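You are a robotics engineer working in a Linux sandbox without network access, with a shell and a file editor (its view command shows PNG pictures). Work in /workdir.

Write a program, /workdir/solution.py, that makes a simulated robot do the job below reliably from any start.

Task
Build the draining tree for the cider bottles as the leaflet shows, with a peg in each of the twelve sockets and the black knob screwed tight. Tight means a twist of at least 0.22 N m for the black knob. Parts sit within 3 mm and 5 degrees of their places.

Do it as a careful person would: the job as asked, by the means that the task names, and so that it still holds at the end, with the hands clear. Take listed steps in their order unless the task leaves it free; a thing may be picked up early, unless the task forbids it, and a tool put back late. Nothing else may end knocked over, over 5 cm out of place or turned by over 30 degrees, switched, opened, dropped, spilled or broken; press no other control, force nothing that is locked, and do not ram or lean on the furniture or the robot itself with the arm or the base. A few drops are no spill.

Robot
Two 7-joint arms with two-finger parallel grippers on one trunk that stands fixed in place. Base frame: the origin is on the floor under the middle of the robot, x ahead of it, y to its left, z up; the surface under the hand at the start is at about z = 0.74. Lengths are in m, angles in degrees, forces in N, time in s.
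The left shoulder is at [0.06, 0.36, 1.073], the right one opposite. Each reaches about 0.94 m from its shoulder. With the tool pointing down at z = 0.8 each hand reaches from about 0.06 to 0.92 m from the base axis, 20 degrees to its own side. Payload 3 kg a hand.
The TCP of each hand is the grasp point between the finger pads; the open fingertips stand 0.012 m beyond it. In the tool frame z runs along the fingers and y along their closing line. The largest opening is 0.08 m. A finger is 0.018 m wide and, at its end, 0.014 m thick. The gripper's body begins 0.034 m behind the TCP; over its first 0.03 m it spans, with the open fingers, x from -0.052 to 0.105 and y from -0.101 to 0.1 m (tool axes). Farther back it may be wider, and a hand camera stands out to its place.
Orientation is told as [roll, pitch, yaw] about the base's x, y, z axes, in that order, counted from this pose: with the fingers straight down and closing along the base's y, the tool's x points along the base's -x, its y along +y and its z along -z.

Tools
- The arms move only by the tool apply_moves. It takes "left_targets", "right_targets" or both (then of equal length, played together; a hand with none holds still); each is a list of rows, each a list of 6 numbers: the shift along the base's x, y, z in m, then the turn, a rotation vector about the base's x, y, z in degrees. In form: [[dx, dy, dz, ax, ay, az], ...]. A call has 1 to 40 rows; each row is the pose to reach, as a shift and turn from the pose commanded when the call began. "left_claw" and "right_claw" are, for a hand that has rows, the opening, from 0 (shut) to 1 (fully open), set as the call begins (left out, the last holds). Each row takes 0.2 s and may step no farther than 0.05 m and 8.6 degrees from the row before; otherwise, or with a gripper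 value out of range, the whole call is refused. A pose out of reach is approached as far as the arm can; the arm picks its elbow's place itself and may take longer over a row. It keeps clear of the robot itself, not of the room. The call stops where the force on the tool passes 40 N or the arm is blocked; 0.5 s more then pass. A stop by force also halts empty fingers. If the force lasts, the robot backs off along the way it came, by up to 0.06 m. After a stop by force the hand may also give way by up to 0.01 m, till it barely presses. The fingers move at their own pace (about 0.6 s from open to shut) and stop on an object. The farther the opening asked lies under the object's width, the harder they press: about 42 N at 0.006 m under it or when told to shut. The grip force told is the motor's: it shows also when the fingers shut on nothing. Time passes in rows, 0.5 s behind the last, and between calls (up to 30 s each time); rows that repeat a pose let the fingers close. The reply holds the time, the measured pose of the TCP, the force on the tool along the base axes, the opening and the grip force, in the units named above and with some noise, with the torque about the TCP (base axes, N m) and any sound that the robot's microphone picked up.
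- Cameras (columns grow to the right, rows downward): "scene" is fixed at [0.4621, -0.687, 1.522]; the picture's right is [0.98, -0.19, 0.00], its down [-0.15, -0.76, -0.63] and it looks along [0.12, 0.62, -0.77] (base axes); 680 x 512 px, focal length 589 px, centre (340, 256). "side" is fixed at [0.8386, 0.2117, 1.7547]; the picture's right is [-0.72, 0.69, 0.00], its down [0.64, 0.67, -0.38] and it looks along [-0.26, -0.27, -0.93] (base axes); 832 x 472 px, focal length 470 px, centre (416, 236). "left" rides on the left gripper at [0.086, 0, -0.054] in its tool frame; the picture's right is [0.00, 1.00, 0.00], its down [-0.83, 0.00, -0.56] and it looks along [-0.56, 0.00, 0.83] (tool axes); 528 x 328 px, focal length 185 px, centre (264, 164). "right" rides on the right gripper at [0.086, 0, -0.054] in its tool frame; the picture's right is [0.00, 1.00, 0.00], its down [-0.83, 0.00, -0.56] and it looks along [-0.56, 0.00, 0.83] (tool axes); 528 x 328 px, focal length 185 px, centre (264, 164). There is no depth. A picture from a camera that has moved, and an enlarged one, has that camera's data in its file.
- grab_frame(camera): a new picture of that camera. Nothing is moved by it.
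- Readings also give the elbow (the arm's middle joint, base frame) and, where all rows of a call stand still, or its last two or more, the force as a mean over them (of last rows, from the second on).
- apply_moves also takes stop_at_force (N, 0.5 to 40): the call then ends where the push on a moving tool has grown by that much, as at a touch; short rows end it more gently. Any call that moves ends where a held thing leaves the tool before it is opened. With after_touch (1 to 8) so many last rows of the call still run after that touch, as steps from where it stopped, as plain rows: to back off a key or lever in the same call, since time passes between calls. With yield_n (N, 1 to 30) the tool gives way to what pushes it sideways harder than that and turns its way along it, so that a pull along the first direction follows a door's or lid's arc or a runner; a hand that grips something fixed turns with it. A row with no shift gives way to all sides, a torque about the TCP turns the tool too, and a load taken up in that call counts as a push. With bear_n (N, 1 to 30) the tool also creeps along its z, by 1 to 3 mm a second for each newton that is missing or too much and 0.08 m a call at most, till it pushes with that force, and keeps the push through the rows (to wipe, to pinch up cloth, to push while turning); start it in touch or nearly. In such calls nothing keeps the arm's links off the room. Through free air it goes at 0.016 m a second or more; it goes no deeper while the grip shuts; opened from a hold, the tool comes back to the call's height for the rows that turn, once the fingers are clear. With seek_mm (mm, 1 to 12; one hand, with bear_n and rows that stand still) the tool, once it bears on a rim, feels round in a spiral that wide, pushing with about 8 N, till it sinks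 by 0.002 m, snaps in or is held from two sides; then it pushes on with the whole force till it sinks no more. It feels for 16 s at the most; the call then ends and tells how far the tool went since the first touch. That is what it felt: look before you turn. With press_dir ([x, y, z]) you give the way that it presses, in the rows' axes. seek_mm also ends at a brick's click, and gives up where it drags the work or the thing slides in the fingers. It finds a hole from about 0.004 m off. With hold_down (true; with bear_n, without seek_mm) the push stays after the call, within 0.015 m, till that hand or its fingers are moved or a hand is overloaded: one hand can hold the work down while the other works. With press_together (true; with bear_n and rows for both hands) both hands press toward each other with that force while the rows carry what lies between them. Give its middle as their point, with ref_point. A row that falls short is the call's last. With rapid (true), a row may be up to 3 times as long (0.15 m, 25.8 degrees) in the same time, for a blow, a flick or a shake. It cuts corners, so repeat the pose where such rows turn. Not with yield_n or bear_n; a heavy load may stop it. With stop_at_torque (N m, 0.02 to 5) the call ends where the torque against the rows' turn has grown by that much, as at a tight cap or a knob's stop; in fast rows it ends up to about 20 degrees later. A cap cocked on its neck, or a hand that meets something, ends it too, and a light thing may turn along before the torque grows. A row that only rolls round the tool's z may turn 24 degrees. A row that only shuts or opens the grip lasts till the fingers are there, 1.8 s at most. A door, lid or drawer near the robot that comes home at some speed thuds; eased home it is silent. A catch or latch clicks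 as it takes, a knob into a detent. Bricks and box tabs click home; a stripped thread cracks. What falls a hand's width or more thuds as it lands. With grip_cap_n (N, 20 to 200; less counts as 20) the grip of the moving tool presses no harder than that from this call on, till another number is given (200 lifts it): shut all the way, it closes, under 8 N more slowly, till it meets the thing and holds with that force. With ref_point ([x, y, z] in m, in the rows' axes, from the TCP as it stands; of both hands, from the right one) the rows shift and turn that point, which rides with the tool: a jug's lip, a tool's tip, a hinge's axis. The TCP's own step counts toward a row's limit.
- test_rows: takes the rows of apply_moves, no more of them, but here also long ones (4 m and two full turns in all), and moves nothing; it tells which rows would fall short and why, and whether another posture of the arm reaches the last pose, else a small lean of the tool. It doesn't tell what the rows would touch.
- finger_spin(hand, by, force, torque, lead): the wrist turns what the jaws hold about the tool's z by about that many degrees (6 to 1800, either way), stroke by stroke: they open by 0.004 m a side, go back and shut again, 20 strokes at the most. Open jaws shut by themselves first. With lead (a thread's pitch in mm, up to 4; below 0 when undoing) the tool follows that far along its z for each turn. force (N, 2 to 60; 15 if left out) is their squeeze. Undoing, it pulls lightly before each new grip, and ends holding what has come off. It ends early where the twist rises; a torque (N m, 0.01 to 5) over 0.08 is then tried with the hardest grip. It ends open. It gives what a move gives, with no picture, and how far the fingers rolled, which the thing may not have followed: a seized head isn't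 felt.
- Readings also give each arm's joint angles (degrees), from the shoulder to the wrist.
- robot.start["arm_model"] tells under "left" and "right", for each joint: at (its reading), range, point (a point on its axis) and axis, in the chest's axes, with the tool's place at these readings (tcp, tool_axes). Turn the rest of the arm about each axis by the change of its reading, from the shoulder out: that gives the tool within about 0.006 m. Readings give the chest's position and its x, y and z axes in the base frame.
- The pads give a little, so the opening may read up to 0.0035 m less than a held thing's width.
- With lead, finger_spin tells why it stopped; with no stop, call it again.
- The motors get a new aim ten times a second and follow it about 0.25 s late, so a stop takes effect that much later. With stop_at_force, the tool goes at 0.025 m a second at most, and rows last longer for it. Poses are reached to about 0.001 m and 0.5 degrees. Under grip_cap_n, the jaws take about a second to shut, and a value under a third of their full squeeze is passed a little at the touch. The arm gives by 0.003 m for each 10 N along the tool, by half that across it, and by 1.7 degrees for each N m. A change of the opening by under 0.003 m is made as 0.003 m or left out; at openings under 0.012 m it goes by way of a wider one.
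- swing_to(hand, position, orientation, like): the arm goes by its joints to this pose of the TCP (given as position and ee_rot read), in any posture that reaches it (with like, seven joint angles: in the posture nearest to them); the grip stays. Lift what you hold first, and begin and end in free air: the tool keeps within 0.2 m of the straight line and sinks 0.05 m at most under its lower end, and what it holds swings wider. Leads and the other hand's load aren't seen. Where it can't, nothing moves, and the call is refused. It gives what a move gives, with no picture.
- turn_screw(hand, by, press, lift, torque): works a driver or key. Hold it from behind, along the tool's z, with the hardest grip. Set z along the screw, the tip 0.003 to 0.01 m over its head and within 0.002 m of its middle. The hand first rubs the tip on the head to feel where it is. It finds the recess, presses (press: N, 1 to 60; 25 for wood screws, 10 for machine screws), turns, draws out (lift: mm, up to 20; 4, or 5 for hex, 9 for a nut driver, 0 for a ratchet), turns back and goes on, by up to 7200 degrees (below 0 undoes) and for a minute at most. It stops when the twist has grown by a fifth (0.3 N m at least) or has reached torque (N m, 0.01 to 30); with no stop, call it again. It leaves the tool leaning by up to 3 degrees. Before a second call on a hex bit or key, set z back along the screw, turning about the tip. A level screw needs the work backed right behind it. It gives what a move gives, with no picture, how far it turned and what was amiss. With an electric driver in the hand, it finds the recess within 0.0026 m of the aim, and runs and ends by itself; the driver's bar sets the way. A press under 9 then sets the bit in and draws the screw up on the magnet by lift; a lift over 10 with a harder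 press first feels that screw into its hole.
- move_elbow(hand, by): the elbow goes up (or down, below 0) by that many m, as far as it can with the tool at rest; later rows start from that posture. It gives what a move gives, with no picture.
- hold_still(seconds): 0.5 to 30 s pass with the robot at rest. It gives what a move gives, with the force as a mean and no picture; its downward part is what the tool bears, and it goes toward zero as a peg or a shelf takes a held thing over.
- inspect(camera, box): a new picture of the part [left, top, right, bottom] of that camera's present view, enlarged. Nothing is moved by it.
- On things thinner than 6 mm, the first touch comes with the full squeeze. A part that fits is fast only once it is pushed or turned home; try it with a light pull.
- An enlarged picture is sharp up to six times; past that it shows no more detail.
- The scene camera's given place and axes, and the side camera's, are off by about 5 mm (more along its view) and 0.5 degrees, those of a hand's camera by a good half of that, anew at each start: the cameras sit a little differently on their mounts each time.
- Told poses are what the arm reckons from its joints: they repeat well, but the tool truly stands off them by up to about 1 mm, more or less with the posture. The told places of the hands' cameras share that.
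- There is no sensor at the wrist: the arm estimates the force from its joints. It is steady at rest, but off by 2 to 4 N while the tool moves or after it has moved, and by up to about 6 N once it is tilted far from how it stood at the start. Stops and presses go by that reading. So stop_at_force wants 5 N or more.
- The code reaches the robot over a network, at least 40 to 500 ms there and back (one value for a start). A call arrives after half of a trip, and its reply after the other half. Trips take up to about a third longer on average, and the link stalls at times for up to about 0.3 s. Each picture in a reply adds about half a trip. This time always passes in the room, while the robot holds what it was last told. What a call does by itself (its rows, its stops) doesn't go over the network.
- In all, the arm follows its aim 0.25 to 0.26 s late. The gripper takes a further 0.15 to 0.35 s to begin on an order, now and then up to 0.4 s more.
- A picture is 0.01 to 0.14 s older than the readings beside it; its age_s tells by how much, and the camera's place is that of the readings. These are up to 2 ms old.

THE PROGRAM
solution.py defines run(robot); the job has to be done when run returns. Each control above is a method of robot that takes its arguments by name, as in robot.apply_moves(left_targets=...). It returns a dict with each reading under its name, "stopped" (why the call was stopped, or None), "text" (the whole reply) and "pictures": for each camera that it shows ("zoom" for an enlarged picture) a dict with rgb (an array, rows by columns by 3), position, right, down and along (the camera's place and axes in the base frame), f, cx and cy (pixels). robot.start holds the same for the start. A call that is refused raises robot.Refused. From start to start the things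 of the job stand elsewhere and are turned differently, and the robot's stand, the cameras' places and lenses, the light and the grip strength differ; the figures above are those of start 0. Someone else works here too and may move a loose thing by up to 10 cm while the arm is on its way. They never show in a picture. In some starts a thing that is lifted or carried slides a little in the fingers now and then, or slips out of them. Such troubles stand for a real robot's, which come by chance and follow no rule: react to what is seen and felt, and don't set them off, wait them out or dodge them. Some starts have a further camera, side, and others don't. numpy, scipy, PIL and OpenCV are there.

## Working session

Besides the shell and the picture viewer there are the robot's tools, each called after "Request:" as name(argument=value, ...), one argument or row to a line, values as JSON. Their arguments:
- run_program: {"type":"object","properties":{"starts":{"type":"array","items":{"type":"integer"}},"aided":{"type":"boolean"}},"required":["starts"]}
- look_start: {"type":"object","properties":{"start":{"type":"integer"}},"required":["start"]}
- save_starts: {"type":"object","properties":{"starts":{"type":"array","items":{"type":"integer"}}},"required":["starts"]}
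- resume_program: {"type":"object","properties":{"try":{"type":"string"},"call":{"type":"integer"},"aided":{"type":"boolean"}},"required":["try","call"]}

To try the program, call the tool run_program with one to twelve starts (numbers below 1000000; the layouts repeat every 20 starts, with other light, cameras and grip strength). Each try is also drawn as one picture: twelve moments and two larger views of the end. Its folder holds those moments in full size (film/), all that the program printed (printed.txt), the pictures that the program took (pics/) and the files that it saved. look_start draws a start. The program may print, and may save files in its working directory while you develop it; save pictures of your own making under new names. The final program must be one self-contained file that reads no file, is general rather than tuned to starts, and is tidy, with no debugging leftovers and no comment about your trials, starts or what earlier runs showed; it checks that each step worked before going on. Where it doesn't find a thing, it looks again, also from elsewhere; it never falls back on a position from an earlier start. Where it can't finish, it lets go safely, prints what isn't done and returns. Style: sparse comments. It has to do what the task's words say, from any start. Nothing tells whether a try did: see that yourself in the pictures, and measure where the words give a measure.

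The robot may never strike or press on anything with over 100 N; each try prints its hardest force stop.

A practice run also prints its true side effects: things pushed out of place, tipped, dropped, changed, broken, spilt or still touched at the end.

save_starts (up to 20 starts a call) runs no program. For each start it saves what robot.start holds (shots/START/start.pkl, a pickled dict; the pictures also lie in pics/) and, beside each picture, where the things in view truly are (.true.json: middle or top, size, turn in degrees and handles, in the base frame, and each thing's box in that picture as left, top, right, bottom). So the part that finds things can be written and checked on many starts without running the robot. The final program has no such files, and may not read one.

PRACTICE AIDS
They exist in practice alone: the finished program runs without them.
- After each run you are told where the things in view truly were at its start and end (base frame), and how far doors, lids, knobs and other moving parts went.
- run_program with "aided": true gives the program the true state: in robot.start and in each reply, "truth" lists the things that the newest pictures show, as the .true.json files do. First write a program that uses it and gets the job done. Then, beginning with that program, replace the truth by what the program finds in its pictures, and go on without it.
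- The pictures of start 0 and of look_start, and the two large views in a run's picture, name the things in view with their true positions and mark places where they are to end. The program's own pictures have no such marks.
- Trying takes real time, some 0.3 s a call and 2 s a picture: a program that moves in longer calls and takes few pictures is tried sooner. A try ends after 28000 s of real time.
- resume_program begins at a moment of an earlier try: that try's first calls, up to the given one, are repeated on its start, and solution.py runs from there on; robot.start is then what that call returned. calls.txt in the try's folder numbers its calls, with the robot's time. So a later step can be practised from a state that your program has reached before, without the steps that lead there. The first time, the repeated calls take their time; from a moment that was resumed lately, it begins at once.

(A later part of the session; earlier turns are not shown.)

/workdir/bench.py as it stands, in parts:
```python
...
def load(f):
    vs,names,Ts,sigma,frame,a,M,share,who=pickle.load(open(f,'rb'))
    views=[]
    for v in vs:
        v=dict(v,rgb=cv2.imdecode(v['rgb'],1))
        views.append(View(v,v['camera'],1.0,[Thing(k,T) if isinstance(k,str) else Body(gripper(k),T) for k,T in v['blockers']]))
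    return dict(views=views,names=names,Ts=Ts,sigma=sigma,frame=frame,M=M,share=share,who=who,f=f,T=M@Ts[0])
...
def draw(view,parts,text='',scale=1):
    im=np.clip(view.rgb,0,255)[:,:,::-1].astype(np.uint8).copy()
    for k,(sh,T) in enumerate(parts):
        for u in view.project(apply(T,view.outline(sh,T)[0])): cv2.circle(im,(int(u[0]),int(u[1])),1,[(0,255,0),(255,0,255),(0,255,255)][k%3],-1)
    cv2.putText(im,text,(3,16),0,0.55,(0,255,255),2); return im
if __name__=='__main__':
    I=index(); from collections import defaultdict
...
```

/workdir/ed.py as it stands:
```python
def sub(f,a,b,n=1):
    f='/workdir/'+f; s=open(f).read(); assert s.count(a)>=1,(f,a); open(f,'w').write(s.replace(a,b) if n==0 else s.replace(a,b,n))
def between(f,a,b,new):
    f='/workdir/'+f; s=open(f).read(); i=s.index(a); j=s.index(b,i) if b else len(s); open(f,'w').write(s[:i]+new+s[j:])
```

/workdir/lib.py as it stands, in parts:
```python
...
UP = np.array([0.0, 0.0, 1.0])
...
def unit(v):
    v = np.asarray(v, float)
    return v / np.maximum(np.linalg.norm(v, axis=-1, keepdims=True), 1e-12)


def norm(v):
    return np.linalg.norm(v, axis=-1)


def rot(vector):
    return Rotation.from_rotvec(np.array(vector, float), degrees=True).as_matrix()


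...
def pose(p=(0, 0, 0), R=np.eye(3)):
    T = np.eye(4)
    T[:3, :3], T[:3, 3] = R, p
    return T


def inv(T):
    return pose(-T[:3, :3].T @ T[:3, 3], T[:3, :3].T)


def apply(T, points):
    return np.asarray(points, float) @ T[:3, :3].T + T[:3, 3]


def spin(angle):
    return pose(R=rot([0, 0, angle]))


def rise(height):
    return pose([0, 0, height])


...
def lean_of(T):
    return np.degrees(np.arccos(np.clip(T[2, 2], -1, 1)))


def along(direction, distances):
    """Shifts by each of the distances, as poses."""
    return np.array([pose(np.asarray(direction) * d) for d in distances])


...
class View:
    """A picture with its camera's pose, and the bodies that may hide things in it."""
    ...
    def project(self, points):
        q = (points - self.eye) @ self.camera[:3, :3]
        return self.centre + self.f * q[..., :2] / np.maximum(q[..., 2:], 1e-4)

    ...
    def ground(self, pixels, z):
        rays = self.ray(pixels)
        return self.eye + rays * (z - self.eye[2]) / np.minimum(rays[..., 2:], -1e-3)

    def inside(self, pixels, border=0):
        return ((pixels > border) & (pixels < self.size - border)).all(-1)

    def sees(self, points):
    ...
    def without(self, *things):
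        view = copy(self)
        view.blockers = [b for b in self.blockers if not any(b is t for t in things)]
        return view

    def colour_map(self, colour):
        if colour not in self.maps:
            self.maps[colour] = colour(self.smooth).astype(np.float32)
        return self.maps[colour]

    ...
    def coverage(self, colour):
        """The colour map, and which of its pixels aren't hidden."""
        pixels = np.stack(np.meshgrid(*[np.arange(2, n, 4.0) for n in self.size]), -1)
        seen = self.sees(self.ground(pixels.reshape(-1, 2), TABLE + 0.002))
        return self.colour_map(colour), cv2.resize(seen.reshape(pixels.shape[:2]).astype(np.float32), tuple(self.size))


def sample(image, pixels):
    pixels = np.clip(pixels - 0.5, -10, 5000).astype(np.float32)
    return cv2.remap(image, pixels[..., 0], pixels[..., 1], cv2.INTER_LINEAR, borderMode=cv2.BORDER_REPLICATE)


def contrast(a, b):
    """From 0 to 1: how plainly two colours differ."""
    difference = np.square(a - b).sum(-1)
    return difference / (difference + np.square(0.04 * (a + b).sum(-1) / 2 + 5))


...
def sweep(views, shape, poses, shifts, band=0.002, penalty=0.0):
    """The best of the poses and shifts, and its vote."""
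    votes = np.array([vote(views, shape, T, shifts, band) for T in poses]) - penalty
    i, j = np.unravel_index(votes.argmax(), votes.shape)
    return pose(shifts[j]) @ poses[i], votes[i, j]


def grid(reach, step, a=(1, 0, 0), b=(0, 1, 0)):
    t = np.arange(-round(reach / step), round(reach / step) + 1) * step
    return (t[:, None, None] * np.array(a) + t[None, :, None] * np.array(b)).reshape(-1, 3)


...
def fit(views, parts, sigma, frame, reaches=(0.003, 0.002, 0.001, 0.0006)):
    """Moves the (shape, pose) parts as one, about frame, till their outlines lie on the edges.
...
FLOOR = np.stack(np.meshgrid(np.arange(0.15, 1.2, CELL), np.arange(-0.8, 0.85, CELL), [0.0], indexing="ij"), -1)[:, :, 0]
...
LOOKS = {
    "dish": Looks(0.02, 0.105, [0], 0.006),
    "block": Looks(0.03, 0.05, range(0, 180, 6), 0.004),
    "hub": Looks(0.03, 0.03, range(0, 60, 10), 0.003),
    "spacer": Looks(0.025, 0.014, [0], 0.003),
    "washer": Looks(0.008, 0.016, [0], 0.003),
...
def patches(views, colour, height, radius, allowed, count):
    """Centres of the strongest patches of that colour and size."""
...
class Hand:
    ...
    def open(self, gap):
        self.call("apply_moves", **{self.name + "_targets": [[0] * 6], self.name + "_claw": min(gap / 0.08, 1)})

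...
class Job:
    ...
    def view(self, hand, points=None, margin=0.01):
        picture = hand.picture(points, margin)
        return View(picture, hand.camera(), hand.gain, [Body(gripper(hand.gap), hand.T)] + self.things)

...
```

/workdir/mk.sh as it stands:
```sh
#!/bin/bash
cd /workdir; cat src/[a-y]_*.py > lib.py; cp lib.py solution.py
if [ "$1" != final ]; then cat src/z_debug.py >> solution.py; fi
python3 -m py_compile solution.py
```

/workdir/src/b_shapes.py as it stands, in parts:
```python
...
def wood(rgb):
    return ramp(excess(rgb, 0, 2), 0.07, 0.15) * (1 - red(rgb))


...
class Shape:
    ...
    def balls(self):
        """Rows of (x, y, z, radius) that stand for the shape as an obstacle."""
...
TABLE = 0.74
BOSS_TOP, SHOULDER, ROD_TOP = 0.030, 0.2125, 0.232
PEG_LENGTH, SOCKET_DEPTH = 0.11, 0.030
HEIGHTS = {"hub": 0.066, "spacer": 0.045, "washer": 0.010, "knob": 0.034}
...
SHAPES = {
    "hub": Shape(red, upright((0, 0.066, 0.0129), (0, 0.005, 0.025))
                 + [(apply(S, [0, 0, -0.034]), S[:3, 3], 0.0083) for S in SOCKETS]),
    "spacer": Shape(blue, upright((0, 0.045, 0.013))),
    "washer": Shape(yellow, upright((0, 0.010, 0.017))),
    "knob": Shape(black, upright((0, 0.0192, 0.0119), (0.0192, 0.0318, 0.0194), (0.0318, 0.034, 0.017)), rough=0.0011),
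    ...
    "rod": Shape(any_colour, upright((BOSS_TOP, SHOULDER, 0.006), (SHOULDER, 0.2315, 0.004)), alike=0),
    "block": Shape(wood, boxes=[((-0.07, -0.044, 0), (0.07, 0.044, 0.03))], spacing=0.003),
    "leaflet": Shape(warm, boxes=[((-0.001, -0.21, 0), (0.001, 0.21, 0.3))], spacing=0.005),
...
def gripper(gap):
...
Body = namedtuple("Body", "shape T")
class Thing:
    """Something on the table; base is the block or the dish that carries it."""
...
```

View /workdir/v1.png

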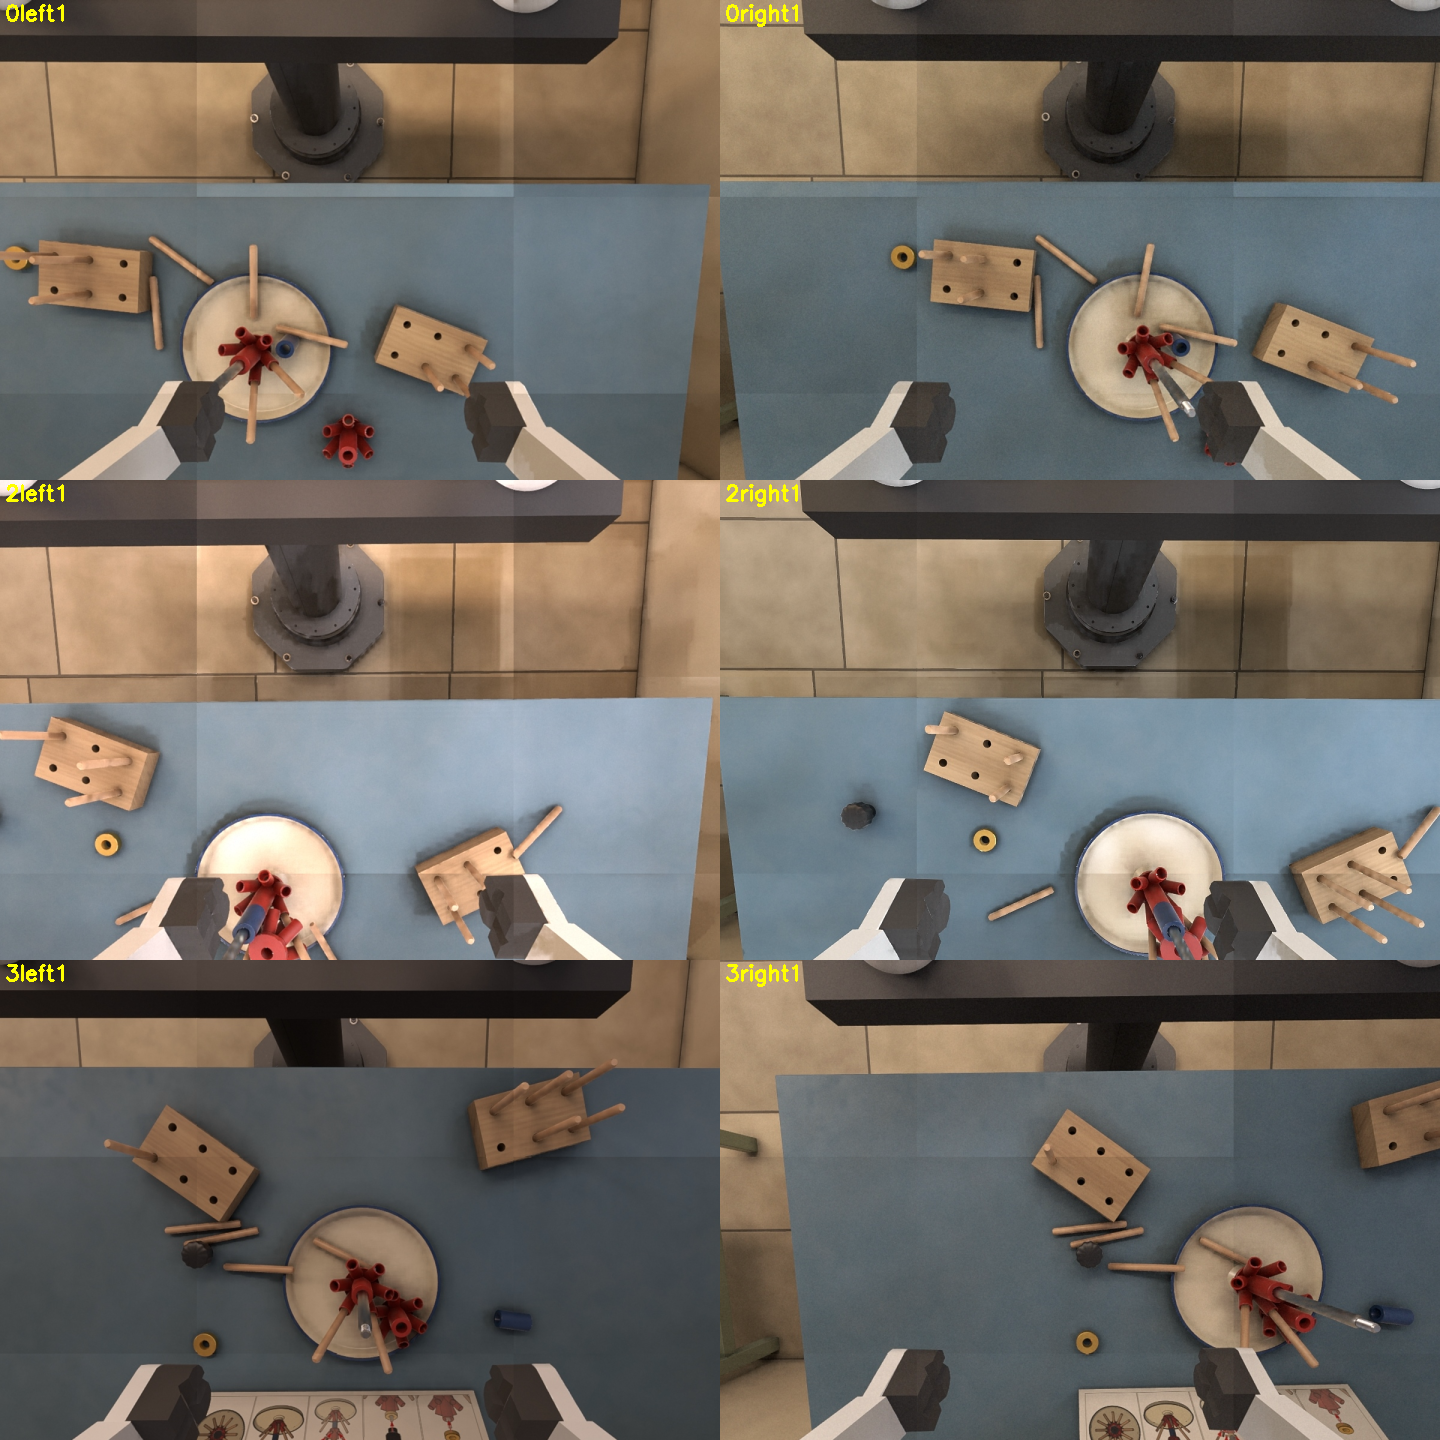

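View /workdir/v2.png

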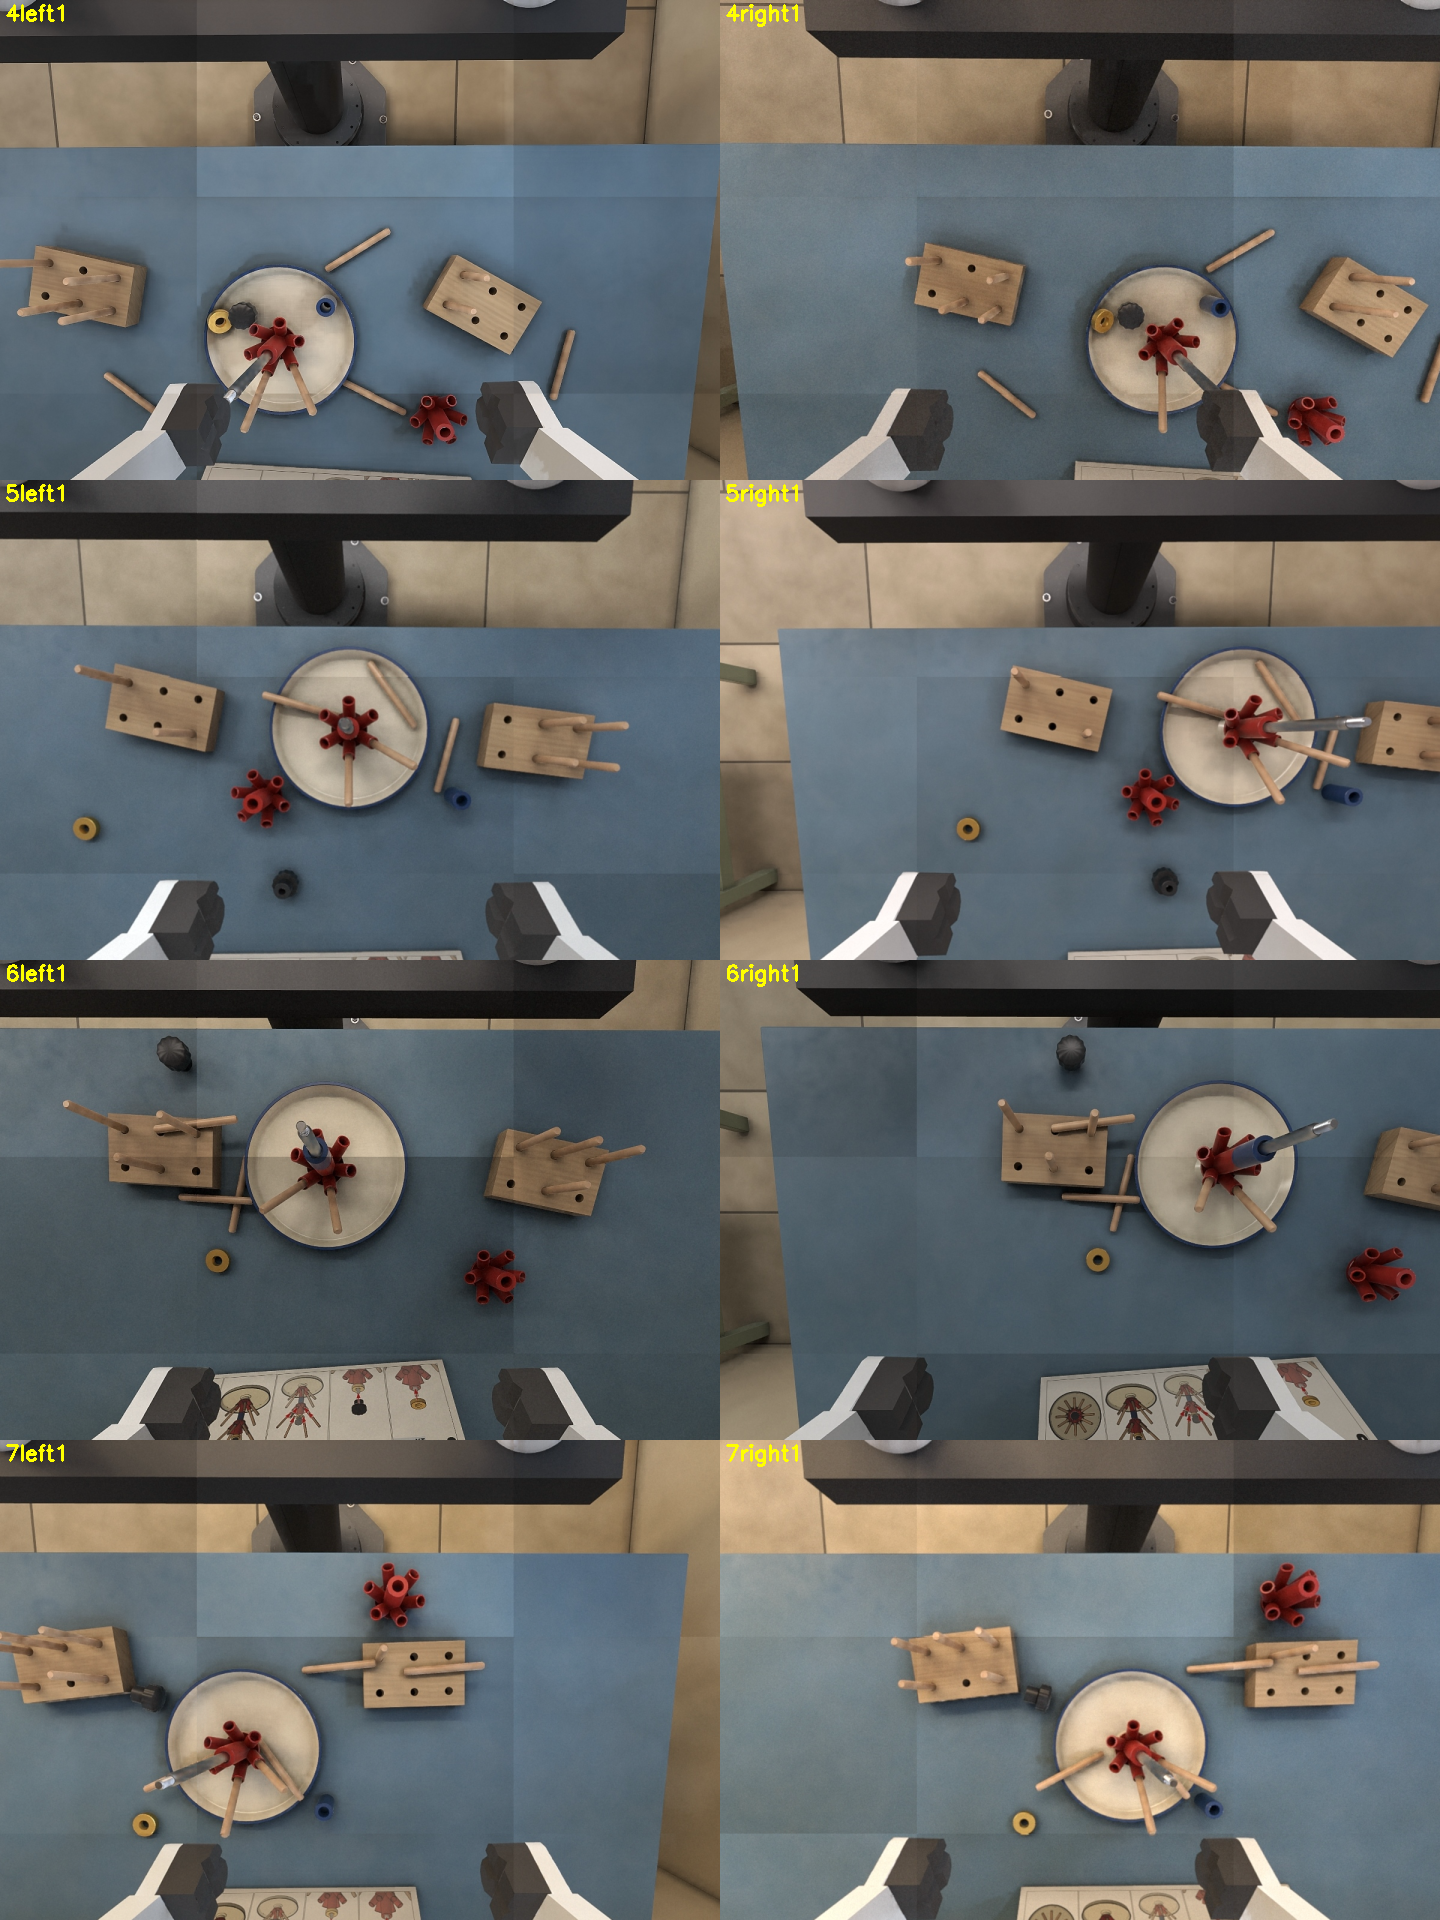

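```bash
cd /workdir && cat > src/d_fallen.py <<'E'


# ---------------------------------------------------------------- searching for fallen parts

RESTING_LEANS = {"hub": (0, 25, 66, 125, 180), "spacer": (0, 90), "washer": (0, 25, 90), "knob": (0, 70, 90, 180)}
LOOSELY = [0.003, 0.003, 0.003, 6, 6, 6]


def lying(kind, lean):
    """The part's pose when it leans by that much, with its middle over the origin and its lowest point on the table."""
    shape = SHAPES[kind]
    T = pose(R=rot([0, lean, 0])) @ spin(30) @ pose(-shape.middle)
    return rise(TABLE - (apply(T, shape.balls[:, :3])[:, 2] - shape.balls[:, 3]).min()) @ T


def floor_under(points, things):
    """Height of the table, the dish or the block under each point."""
    floor = np.full(points.shape[:-1], TABLE)
    for thing in things:
        local = apply(inv(thing.T), points)[..., :2]
        if thing.kind == "dish":
            floor += np.interp(norm(local), [0.095, 0.104, 0.108, 0.109], [DISH_FLOOR, 0.02, 0.02, 0])
        elif thing.kind == "block":
            floor += BLOCK[2] * (np.abs(local) < BLOCK[:2]).all(-1)
    return floor


def bar_vote(view, shown, centres, axes):
    """For each centre and axis: how much the picture there looks like a wooden bar of a peg's size."""
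    points = centres[:, None] + np.linspace(-0.05, 0.05, 11)[:, None] * axes[:, None]
    across = unit(np.cross(axes, centres - view.eye))[:, None]
    a, b, c, d = (sample(view.smooth, view.project(points + s * across)) for s in (-0.0075, -0.0025, 0.0025, 0.0075))
    pixels = view.project(points)
    seen = sample(shown, pixels) * view.inside(pixels)
    return (seen * wood((b + c) / 2) * np.minimum(contrast(a, b), contrast(c, d)) + 0.2 * (1 - seen)).mean(1)


def bars(view, shown, cells, count):
    """The ends of the plainest wooden bars over the cells, as pixels."""
    pixels = view.project(cells)[:, None]
    cells = cells[(sample(view.colour_map(wood) * shown, pixels)[:, 0] > 0.5) & view.inside(pixels[:, 0])][:30000]
    if len(cells) == 0:
        return
    axes = np.array([spin(a)[:3, 0] for a in range(0, 180, 5)])
    votes = np.array([bar_vote(view, shown, cells, np.tile(axis, (len(cells), 1))) for axis in axes])
    for _ in range(count):
        i, j = np.unravel_index(votes.argmax(), votes.shape)
        yield view.project(cells[j] + np.outer([-0.05, 0.05], axes[i]))
        offset = cells - cells[j]
        votes[np.ix_(np.abs(axes @ axes[i]) > 0.9, (norm(offset) < 0.06) & (norm(np.cross(offset, axes[i])) < 0.01))] = 0


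def fallen_pegs(views, cells, things):
    """Poses that a fallen peg may have, as (vote, pose). Each bar in the last view is tried at many heights."""
    shown = [view.coverage(wood)[1] for view in views]
    heights = TABLE + np.append(np.arange(0.005, 0.06, 0.004), np.arange(0.06, 0.1, 0.008))
    for ends in bars(views[-1], shown[-1], cells + 0.012 * UP, 12):
        a, b = (views[-1].ground(end, heights[:, None]) for end in ends)
        axes = unit(b[None] - a[:, None]).reshape(-1, 3)
        centres = ((a[:, None] + b[None]).reshape(-1, 1, 3) / 2
                   + np.arange(-0.03, 0.031, 0.005)[:, None] * axes[:, None]).reshape(-1, 3)
        axes = np.repeat(axes, 13, 0)
        points = centres[:, None] + np.linspace(-0.05, 0.05, 21)[:, None] * axes[:, None]
        air = (points[..., 2] - floor_under(points, things)).min(1) - 0.005
        votes = np.mean([bar_vote(view, s, centres, axes) for view, s in zip(views, shown)], 0)
        votes -= 30 * np.maximum(-air - 0.002, 0) + 2 * np.maximum(air, 0)
        k = votes.argmax()
        level_axis = unit(np.cross(UP, axes[k]))
        R = np.column_stack([np.cross(level_axis, axes[k]), level_axis, axes[k]])
        yield votes[k], pose(centres[k], R) @ rise(-PEG_LENGTH / 2)


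def fallen_parts(views, kind, allowed, things):
    """Poses that a fallen part may have, as (vote, pose): the best for each way of lying."""
    shape, looks = SHAPES[kind], LOOKS[kind]
    for centre in patches(views, shape.colour, looks.height, looks.radius, allowed, 4):
        shifts = grid(0.012 + looks.radius / 3, 0.003) + centre * [1, 1, 0]
        shifts[:, 2] = floor_under(shifts, things) - TABLE
        for lean in RESTING_LEANS[kind]:
            headings = range(0, 360, 20) if lean % 180 else looks.yaws
            T, score = sweep(views, shape, [spin(a) @ lying(kind, lean) for a in headings], shifts, looks.band)
            yield score, T


def fit_freely(views, shape, poses):
    """Fits from each of the poses in all six ways. Returns the best pose and how well the views bear it out."""
    results = []
    for T in poses:
        T = fit(views, [(shape, T)], LOOSELY, pose(apply(T, shape.middle)))[0] @ T
        results.append((T, fit(views, [(shape, T)], LOOSELY, pose(apply(T, shape.middle)), (0.001, 0.0006))[1]))
    return max(results, key=lambda r: r[1])


def search_fallen(views, kind, allowed, things):
    """The likeliest pose of a fallen part in views from two or more places, and how well they bear it out."""
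    views = [view.without(*[t for t in things if t.kind in ("dish", "block")]) for view in views]
    if kind == "peg":
        found = fallen_pegs(views, FLOOR[allowed] + TABLE * UP, things)
    else:
        found = fallen_parts(views, kind, allowed, things)
    poses = [T for _, T in sorted(found, key=lambda f: -f[0])[:5]]
    if not poses:
        return None, 0.0
    T, share = fit_freely(views, SHAPES[kind], poses)
    if kind == "peg":
        return fit_freely(views, SHAPES[kind], T @ along(UP, np.arange(-0.009, 0.0091, 0.003)))
    return T, share
E
python3 - <<'E'
from ed import *
sub('src/b_shapes.py','PEG_LENGTH, SOCKET_DEPTH','DISH_FLOOR, BLOCK = 0.0078, np.array([0.07, 0.044, 0.03])\nPEG_LENGTH, SOCKET_DEPTH')
sub('src/b_shapes.py','boxes=[((-0.07, -0.044, 0), (0.07, 0.044, 0.03))]','boxes=[(BLOCK * [-1, -1, 0], BLOCK)]')
E
./mk.sh
cat > b_fall.py <<'E'
import sys,pickle,glob,time
from bench import *
def pano(f,zoom=3):
    d=pickle.load(open(f,'rb')); w=d['whole']; rgb=cv2.resize(w['rgb'][:327],(1584,981)).astype(np.float32)
    for k,t in enumerate(d['tiles']):
        j,i=divmod(k,3); tile=cv2.imdecode(t['rgb'],1).astype(np.float32); tile=(tile[:-1]+tile[1:])/2
        p=rgb[327*j:327*(j+1),528*i:528*(i+1)]; p[:]=tile*p.mean((0,1))/tile.mean((0,1))
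    if zoom!=3: rgb=cv2.resize(rgb,(528*zoom,327*zoom),interpolation=cv2.INTER_AREA)
    return d,dict(rgb=rgb,f=w['f']*zoom,cx=w['cx']*zoom,cy=w['cy']*zoom)
def scene(n,hand,zoom=3,run='019'):
    D=[pano(f'runs/{run}_start{n}/mos_{hand}{k}.pkl',zoom) for k in (0,1)]
    things=[Thing(k,T) for k,T in D[-1][0]['things']]
    views=[View(p,d['camera'],d['gain'],[Body(gripper(d['gap']),d['T'])]+things) for d,p in D]
    truth={tuple(t['centre']):t for f in glob.glob(f'runs/{run}_start{n}/mos_*.pkl') for t in pickle.load(open(f,'rb'))['truth']}
    low,high=D[0][0]['bounds']; allowed=((FLOOR[...,:2]>low)&(FLOOR[...,:2]<high)).all(-1)
    return views,things,list(truth.values()),allowed
if __name__=='__main__':
    zoom=int(sys.argv[1]); ims=[]
    for n in sys.argv[3:]:
      for hand in ('left','right'):
        views,things,truth,allowed=scene(n,hand,zoom); out=[]; t0=time.time(); parts=[]
        todo=[t for t in truth if 'peg' in t['name'] and t['tilt']>45]
        for kind in (['peg']*6 if sys.argv[2]=='peg' else ['hub','spacer','washer','knob']):
            T,share=search_fallen(views,kind,allowed,things)
            if T is None: out.append(f'{kind} none'); continue
            c=apply(T,SHAPES[kind].middle); t=min([t for t in truth if kind in t['name']] or [dict(centre=[9,9,9],tilt=0)],key=lambda t:norm(c-t['centre'])); e=(c-t['centre'])*1000
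            ok=norm(e)<15
            out.append(f"{kind[:2]} {share:.2f} "+(f"e{e.round().astype(int)} L{min(lean_of(T),180-lean_of(T))-t['tilt']:.0f}" if ok else f"? L{lean_of(T):.0f} z{c[2]*1000-740:.0f}"))
            if ok and t in todo: todo.remove(t)
            th=Thing(kind,T); things.append(th); parts.append((th.shape,T))
            for v in views: v.blockers.append(th)
            if kind=='peg' and not ok: break
        print(n,hand,f'{(time.time()-t0)/len(out):.1f}s',' | '.join(out).replace('  ',' '),'MISSED' if todo and kind=='peg' else '',[t['centre'] for t in todo if kind=='peg'] or '',flush=True)
        v=views[0].without(*things); im=draw(v,parts,f'{n}{hand}'); cv2.imwrite(f'/tmp/f_{n}{hand}.jpg',im)
E
export OMP_NUM_THREADS=1 OPENBLAS_NUM_THREADS=1; (python3 b_fall.py 3 peg 0 2 3 > /tmp/a.txt 2>&1 &  python3 b_fall.py 3 peg 4 5 6 7 > /tmp/b.txt 2>&1; wait); cat /tmp/a.txt /tmp/b.txt
```

```text
Traceback (most recent call last):
  File "/workdir/b_fall.py", line 24, in <module>
    T,share=search_fallen(views,kind,allowed,things)
            ~~~~~~~~~~~~~^^^^^^^^^^^^^^^^^^^^^^^^^^^
  File "/workdir/lib.py", line 646, in search_fallen
    poses = [T for _, T in sorted(found, key=lambda f: -f[0])[:5]]
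                           ~~~~~~^^^^^^^^^^^^^^^^^^^^^^^^^^^^
  File "/workdir/lib.py", line 602, in fallen_pegs
    for ends in bars(views[-1], shown[-1], cells + 0.012 * UP, 12):
                ~~~~^^^^^^^^^^^^^^^^^^^^^^^^^^^^^^^^^^^^^^^^^^^^^^
  File "/workdir/lib.py", line 586, in bars
    cells = cells[(sample(view.colour_map(wood) * shown, pixels)[:, 0] > 0.5) & view.inside(pixels[:, 0])][:30000]
                   ~~~~~~^^^^^^^^^^^^^^^^^^^^^^^^^^^^^^^^^^^^^^^
  File "/workdir/lib.py", line 363, in sample
    return cv2.remap(image, pixels[..., 0], pixels[..., 1], cv2.INTER_LINEAR, borderMode=cv2.BORDER_REPLICATE)
           ~~~~~~~~~^^^^^^^^^^^^^^^^^^^^^^^^^^^^^^^^^^^^^^^^^^^^^^^^^^^^^^^^^^^^^^^^^^^^^^^^^^^^^^^^^^^^^^^^^^
cv2.error: OpenCV(4.12.0) /io/opencv/modules/imgproc/src/imgwarp.cpp:1713: error: (-215:Assertion failed) dst.cols < SHRT_MAX && dst.rows < SHRT_MAX && src.cols < SHRT_MAX && src.rows < SHRT_MAX in function 'remap'

Traceback (most recent call last):
  File "/workdir/b_fall.py", line 24, in <module>
    T,share=search_fallen(views,kind,allowed,things)
            ~~~~~~~~~~~~~^^^^^^^^^^^^^^^^^^^^^^^^^^^
  File "/workdir/lib.py", line 646, in search_fallen
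    poses = [T for _, T in sorted(found, key=lambda f: -f[0])[:5]]
                           ~~~~~~^^^^^^^^^^^^^^^^^^^^^^^^^^^^
  File "/workdir/lib.py", line 602, in fallen_pegs
    for ends in bars(views[-1], shown[-1], cells + 0.012 * UP, 12):
                ~~~~^^^^^^^^^^^^^^^^^^^^^^^^^^^^^^^^^^^^^^^^^^^^^^
  File "/workdir/lib.py", line 586, in bars
    cells = cells[(sample(view.colour_map(wood) * shown, pixels)[:, 0] > 0.5) & view.inside(pixels[:, 0])][:30000]
                   ~~~~~~^^^^^^^^^^^^^^^^^^^^^^^^^^^^^^^^^^^^^^^
  File "/workdir/lib.py", line 363, in sample
    return cv2.remap(image, pixels[..., 0], pixels[..., 1], cv2.INTER_LINEAR, borderMode=cv2.BORDER_REPLICATE)
           ~~~~~~~~~^^^^^^^^^^^^^^^^^^^^^^^^^^^^^^^^^^^^^^^^^^^^^^^^^^^^^^^^^^^^^^^^^^^^^^^^^^^^^^^^^^^^^^^^^^
cv2.error: OpenCV(4.12.0) /io/opencv/modules/imgproc/src/imgwarp.cpp:1713: error: (-215:Assertion failed) dst.cols < SHRT_MAX && dst.rows < SHRT_MAX && src.cols < SHRT_MAX && src.rows < SHRT_MAX in function 'remap'
```

```bash
cd /workdir && python3 - <<'E'
from ed import *
between('src/d_fallen.py','def bars(','    if len(cells) == 0','''def bars(view, shown, allowed, count):
    """The ends of the plainest wooden bars over the allowed cells, as pixels."""
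    cells = FLOOR + (TABLE + 0.012) * UP
    pixels = view.project(cells)
    cells = cells[allowed & (sample(view.colour_map(wood) * shown, pixels) > 0.5) & view.inside(pixels)][:30000]
''')
sub('src/d_fallen.py','def fallen_pegs(views, cells, things)','def fallen_pegs(views, allowed, things)')
sub('src/d_fallen.py','cells + 0.012 * UP, 12)','allowed, 12)')
sub('src/d_fallen.py','fallen_pegs(views, FLOOR[allowed] + TABLE * UP, things)','fallen_pegs(views, allowed, things)')
E
./mk.sh; export OMP_NUM_THREADS=1 OPENBLAS_NUM_THREADS=1; (python3 b_fall.py 3 peg 0 2 3 > /tmp/a.txt 2>&1 &  python3 b_fall.py 3 peg 4 5 6 7 > /tmp/b.txt 2>&1; wait); cat /tmp/a.txt /tmp/b.txt
```

```text
0 left 2.3s pe 0.92 e[ 1 -2 2] L-0 | pe 0.83 ? L77 z18 MISSED [[0.582, 0.061, 0.763], [0.504, -0.02, 0.766], [0.473, -0.131, 0.745]]
0 right 3.4s pe 0.89 e[-1 -1 1] L-0 | pe 0.85 e[-1 0 1] L-0 | pe 0.82 e[-1 0 0] L-1 | pe 0.79 e[ 0 -2 5] L-18 | pe 0.65 ? L124 z67  
2 left 2.8s pe 0.97 e[1 4 3] L-2 | pe 0.93 e[-1 2 5] L-42 | pe 0.88 e[-1 0 2] L-37 | pe 0.60 ? L89 z21  
2 right 3.1s pe 0.96 e[-3 -1 3] L-3 | pe 0.83 e[-3 -2 -1] L-36 | pe 0.59 ? L78 z27 MISSED [[0.781, 0.074, 0.762]]
3 left 3.1s pe 0.91 e[ 2 0 -2] L-28 | pe 0.85 e[ 2 0 -1] L-1 | pe 0.64 e[ 1 3 10] L-6 | pe 0.70 e[-5 -2 -1] L-4 | pe 0.58 ? L45 z43  
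3 right 3.1s pe 0.84 e[ 1 0 -1] L-3 | pe 0.78 e[ 2 3 -2] L-29 | pe 0.64 e[0 8 1] L-0 | pe 0.61 ? L132 z43 MISSED [[0.497, -0.073, 0.745]]
4 left 3.0s pe 0.93 e[-1 2 0] L-1 | pe 0.89 e[-1 2 0] L-1 | pe 0.88 ? L70 z22 MISSED [[0.685, 0.148, 0.745], [0.682, -0.224, 0.745]]
4 right 3.1s pe 0.94 e[-2 -2 -2] L-0 | pe 0.90 ? L103 z20 MISSED [[0.459, 0.123, 0.745], [0.634, 0.436, 0.745], [0.685, 0.148, 0.745]]
5 left 3.2s pe 0.91 e[ 0 -1 0] L-0 | pe 0.56 ? L59 z39 MISSED [[0.955, 0.495, 0.005], [0.423, 0.045, 0.762], [0.407, 0.171, 0.753]]
5 right 3.1s pe 0.61 e[ 0 1 -1] L-1 | pe 0.61 ? L123 z40 MISSED [[0.955, 0.495, 0.005], [0.423, 0.045, 0.762], [0.407, 0.171, 0.753]]
6 left 2.9s pe 0.85 e[2 0 3] L-18 | pe 0.66 ? L123 z42 MISSED [[0.348, -0.093, 0.775], [0.436, -0.049, 0.745]]
6 right 3.0s pe 0.86 e[ 2 -1 2] L-12 | pe 0.84 e[0 0 0] L-3 | pe 0.61 e[ 2 -1 0] L-1 | pe 0.62 ? L98 z16  
7 left 2.8s pe 0.81 e[ 1 -1 3] L-0 | pe 0.80 e[ 2 -2 2] L-1 | pe 0.68 ? L90 z31 MISSED [[0.566, 0.013, 0.761], [0.57, -0.125, 0.765]]
7 right 2.5s pe 0.86 e[ 1 -1 0] L1 | pe 0.89 e[ 2 0 -1] L-0 | pe 0.73 ? L54 z44 MISSED [[0.566, 0.013, 0.761], [0.57, -0.125, 0.765]]
```

```bash
cd /workdir && cat > crop.py <<'E'
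import sys,cv2,numpy as np
ims=[cv2.resize(cv2.imread(f'/tmp/f_{n}.jpg')[230:780,250:1400],None,fx=.75,fy=.75,interpolation=cv2.INTER_AREA) for n in sys.argv[1:]]
for im,n in zip(ims,sys.argv[1:]): cv2.putText(im,n,(5,20),0,.7,(0,255,255),2)
cv2.imwrite('v1.png',np.vstack([np.hstack(ims[i:i+2]) for i in range(0,len(ims),2)]))
E
sed -i 's/views\[0\].without(\*things)/views[1].without(*things)/; s/-t\[.tilt.\]:.0f}/-min(t["tilt"],180-t["tilt"]):.0f}/' b_fall.py; sed -i "s/min(t\[\"tilt\"\],180-t\[\"tilt\"\])/min(t['tilt'],180-t['tilt'])/" b_fall.py
export OMP_NUM_THREADS=1 OPENBLAS_NUM_THREADS=1; (python3 b_fall.py 3 peg 0 4 > /tmp/a.txt 2>&1 &  python3 b_fall.py 3 peg 5 7 > /tmp/b.txt 2>&1; wait); python3 crop.py 0left 4left 4right 5left 5right 7left
```

```text
(no output)
```

View /workdir/v1.png

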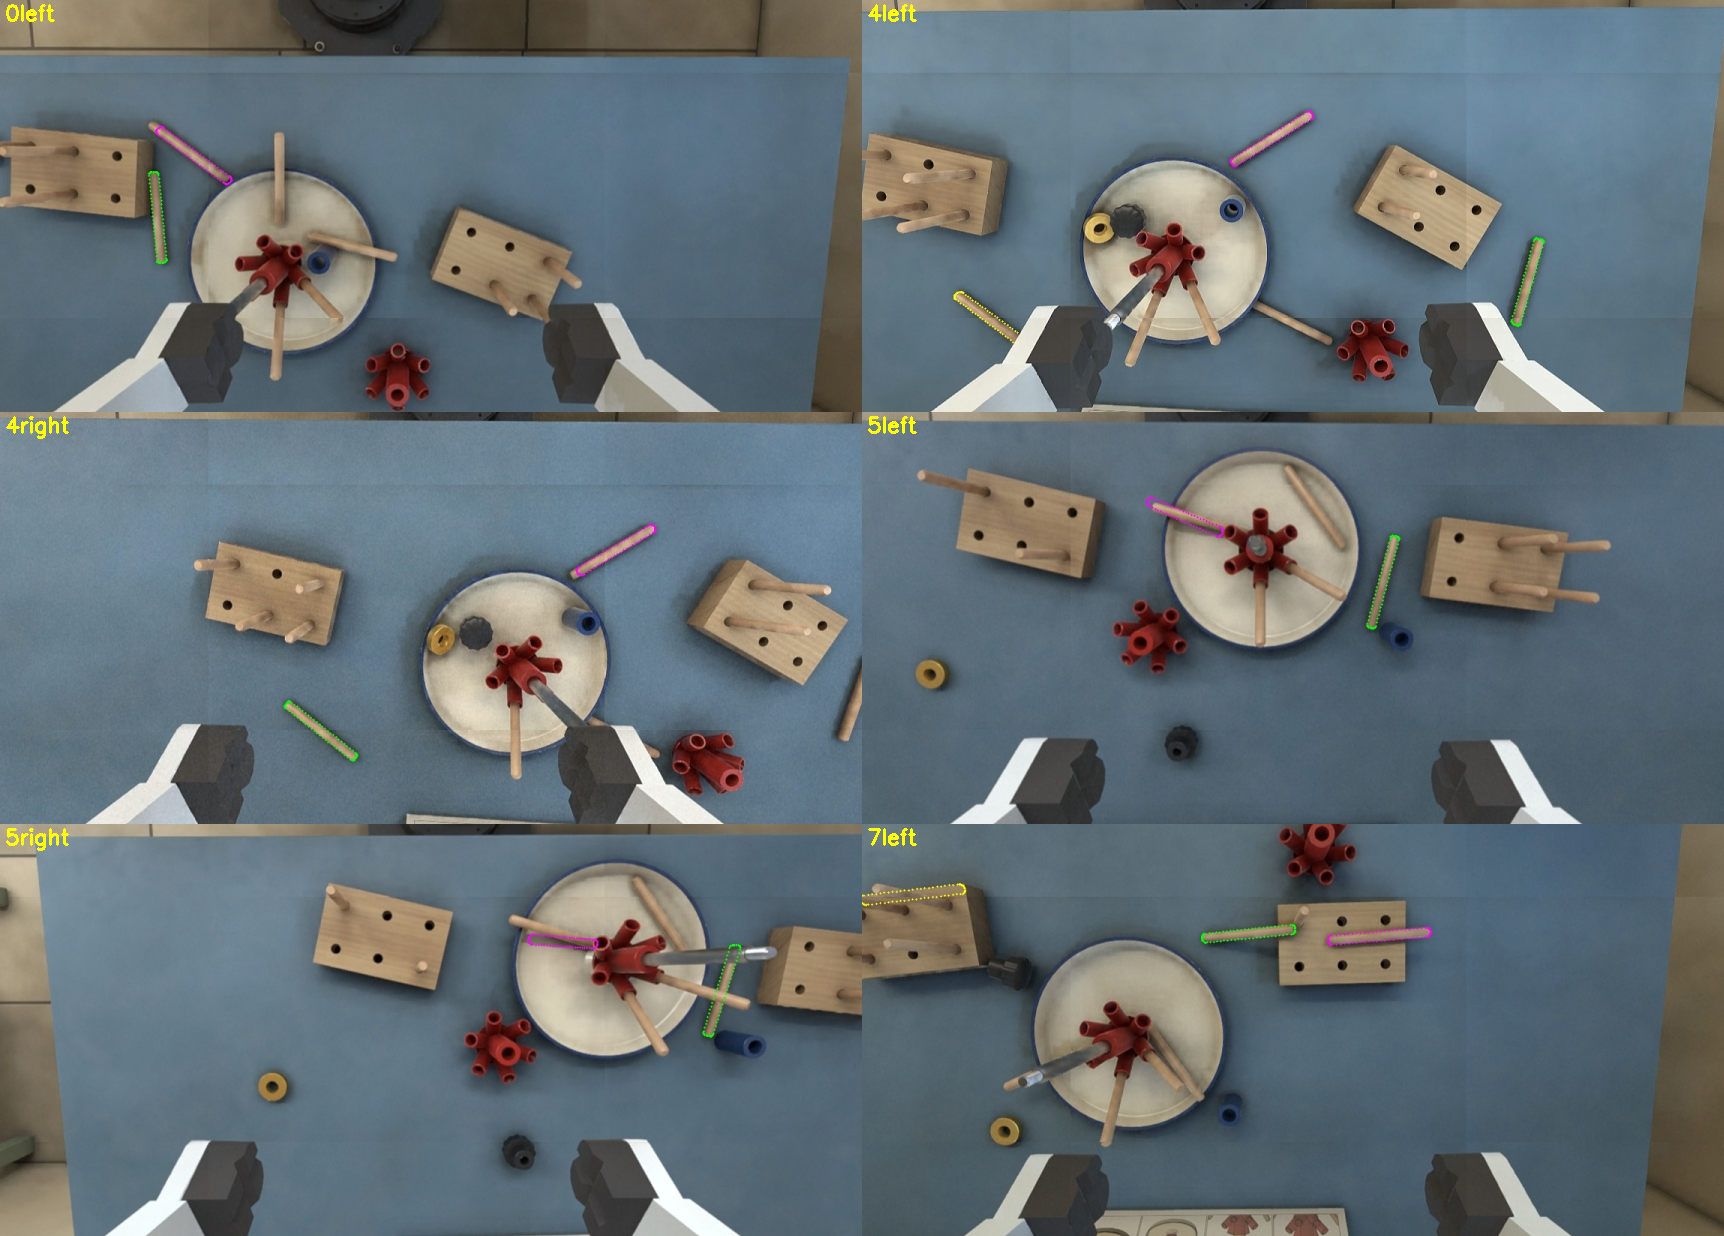

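```bash
cd /workdir && python3 - <<'E'
from ed import *
sub('src/d_fallen.py','''        air = (points[..., 2] - floor_under(points, things)).min(1) - 0.005
''','''        air = points[..., 2] - floor_under(points, things) - 0.005
''')
sub('src/d_fallen.py','''30 * np.maximum(-air - 0.002, 0) + 2 * np.maximum(air, 0)''','''30 * np.maximum(-air.min(1) - 0.002, 0) + 4 * np.maximum(air[:, :11].min(1), air[:, 10:].min(1)).clip(0)''')
E
./mk.sh; cat > b_fall2.py <<'E'
from b_fall import *
zoom=int(sys.argv[1])
for n in sys.argv[2:]:
  for hand in ('left','right'):
    views,things,truth,allowed=scene(n,hand,zoom); todo=[t for t in truth if 'peg' in t['name'] and t['tilt']>45 and t['centre'][2]>0.7]
    for v in views:
        v=v.without(*[t for t in things if t.kind in('dish','block')]); out=[]; left=[t for t in todo if v.sees(np.array([t['centre']]))[0]]
        for s,T in sorted(fallen_pegs([v],allowed,things),key=lambda f:-f[0])[:9]:
            c=apply(T,[0,0,0.055]); t=min(todo,key=lambda t:norm(c-t['centre'])); e=norm(c-t['centre'])*1000
            out.append(f"{s:.2f}"+(f"*{e:.0f}" if e<25 else '')); 
            if e<25 and t in left: left.remove(t)
        print(n,hand[0],' '.join(out),[t['centre'] for t in left] or '')
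E
export OMP_NUM_THREADS=1 OPENBLAS_NUM_THREADS=1; (python3 b_fall2.py 2 0 2 3 > /tmp/a.txt 2>&1 &  python3 b_fall2.py 2 4 5 6 7 > /tmp/b.txt 2>&1; wait); cat /tmp/a.txt /tmp/b.txt
```

```text
0 l 0.96*4 0.95*6 0.83*23 0.79 0.76 0.73*4 0.70 0.67 0.64 
0 l 0.95*2 0.94*5 0.82 0.79*3 0.77*8 0.68 0.66 0.63 0.59 
0 r 0.95*1 0.92*2 0.89 0.89 0.88 0.88 0.70 0.67 0.53 [[0.582, 0.061, 0.763], [0.504, -0.02, 0.766]]
0 r 0.95*2 0.90*1 0.87*23 0.87 0.81*5 0.71 0.66 0.61*7 0.59 
2 l 0.91*9 0.82*7 0.68*2 0.55 0.48 0.42 0.42 0.41 0.38 
2 l 0.87*3 0.82 0.80*11 0.71 0.70 0.67 0.66 0.60 0.55 [[0.723, -0.203, 0.745]]
2 r 0.97*3 0.86 0.86*13 0.82 0.74 0.73 0.71 0.62 0.60 [[0.781, 0.074, 0.762]]
2 r 0.98*3 0.89*5 0.82 0.77 0.72 0.70 0.66 0.64 0.60 
3 l 0.96*3 0.92*6 0.92 0.89 0.87 0.80 0.79 0.76 0.75 [[0.525, 0.111, 0.753], [0.497, -0.073, 0.745]]
3 l 0.95*4 0.92*2 0.87 0.85 0.84 0.78 0.77 0.73 0.70 [[0.525, 0.111, 0.753], [0.497, -0.073, 0.745]]
3 r 0.95 0.95*3 0.94*3 0.86 0.83 0.81 0.79 0.69 0.59 [[0.525, 0.111, 0.753], [0.497, -0.073, 0.745]]
3 r 0.97*2 0.97 0.94*3 0.84*2 0.77 0.74 0.72 0.69 0.68 [[0.525, 0.111, 0.753]]
4 l 0.97*5 0.95*3 0.95*4 0.94*3 0.52 0.48 0.44 0.43 0.36 
4 l 0.96*2 0.94*4 0.94*2 0.89 0.65 0.61 0.60 0.46 0.42 [[0.682, -0.224, 0.745]]
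4 r 0.97*4 0.95*3 0.94*6 0.86 0.82 0.69 0.69 0.56 0.55 [[0.634, 0.436, 0.745]]
4 r 0.96*2 0.95*2 0.95*1 0.67 0.46 0.45 0.44 0.44 0.41 
5 l 0.97*1 0.75 0.75*25 0.73 0.70*17 0.62 0.62*22 0.48 0.41 
5 l 0.96*1 0.74 0.74 0.69*3 0.64*20 0.60 0.58 0.51 0.46 
5 r 0.80*2 0.77 0.75*4 0.71*7 0.66 0.65 0.64 0.56*9 0.50*3 
5 r 0.77*5 0.73*7 0.69*2 0.62*12 0.57*9 0.57 0.55*24 0.48*8 0.47 
6 l 0.95*2 0.93 0.92 0.91 0.88 0.76 0.75*17 0.69 0.68 [[0.436, -0.049, 0.745]]
6 l 0.96*3 0.88 0.78*7 0.75 0.73 0.72*5 0.68 0.66 0.55 [[0.436, -0.049, 0.745]]
6 r 0.98*7 0.94 0.87 0.86*4 0.84 0.81*5 0.76*6 0.70 0.64 
6 r 0.97*6 0.91*4 0.84*3 0.82 0.80 0.79*4 0.70*22 0.64 0.60*22 
7 l 0.94*3 0.85 0.79*11 0.77 0.70*10 0.68*8 0.61 0.57 0.49 [[0.57, -0.125, 0.765]]
7 l 0.95*2 0.80*8 0.77 0.65*9 0.61*14 0.61 0.58 0.51 0.50 
7 r 0.91*15 0.80 0.80 0.74*5 0.62 0.60 0.59 0.57 0.57 [[0.566, 0.013, 0.761], [0.424, 0.244, 0.775]]
7 r 0.88*3 0.80 0.79*23 0.70 0.62 0.61 0.60 0.52*15 0.49 
```

```bash
cd /workdir && cat > b_fall3.py <<'E'
from b_fall import *
for n,hand in [a.split(':') for a in sys.argv[1:]]:
    views,things,truth,allowed=scene(n,hand,3); v=views[1].without(*[t for t in things if t.kind in('dish','block')])
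    C=sorted(fallen_pegs([v],allowed,things),key=lambda f:-f[0])[:8]
    im=draw(v.without(*things),[(SHAPES['peg'],T) for s,T in C])
    for s,T in C: cv2.putText(im,f'{s:.2f}',tuple(v.project(apply(T,[0,0,0.03])).astype(int)),0,.55,(255,255,255),2)
    cv2.imwrite(f'/tmp/f_{n}{hand}.jpg',im)
E
python3 b_fall3.py 0:right 2:left 3:left 6:left; python3 crop.py 0right 2left 3left 6left
```

```text
(no output)
```

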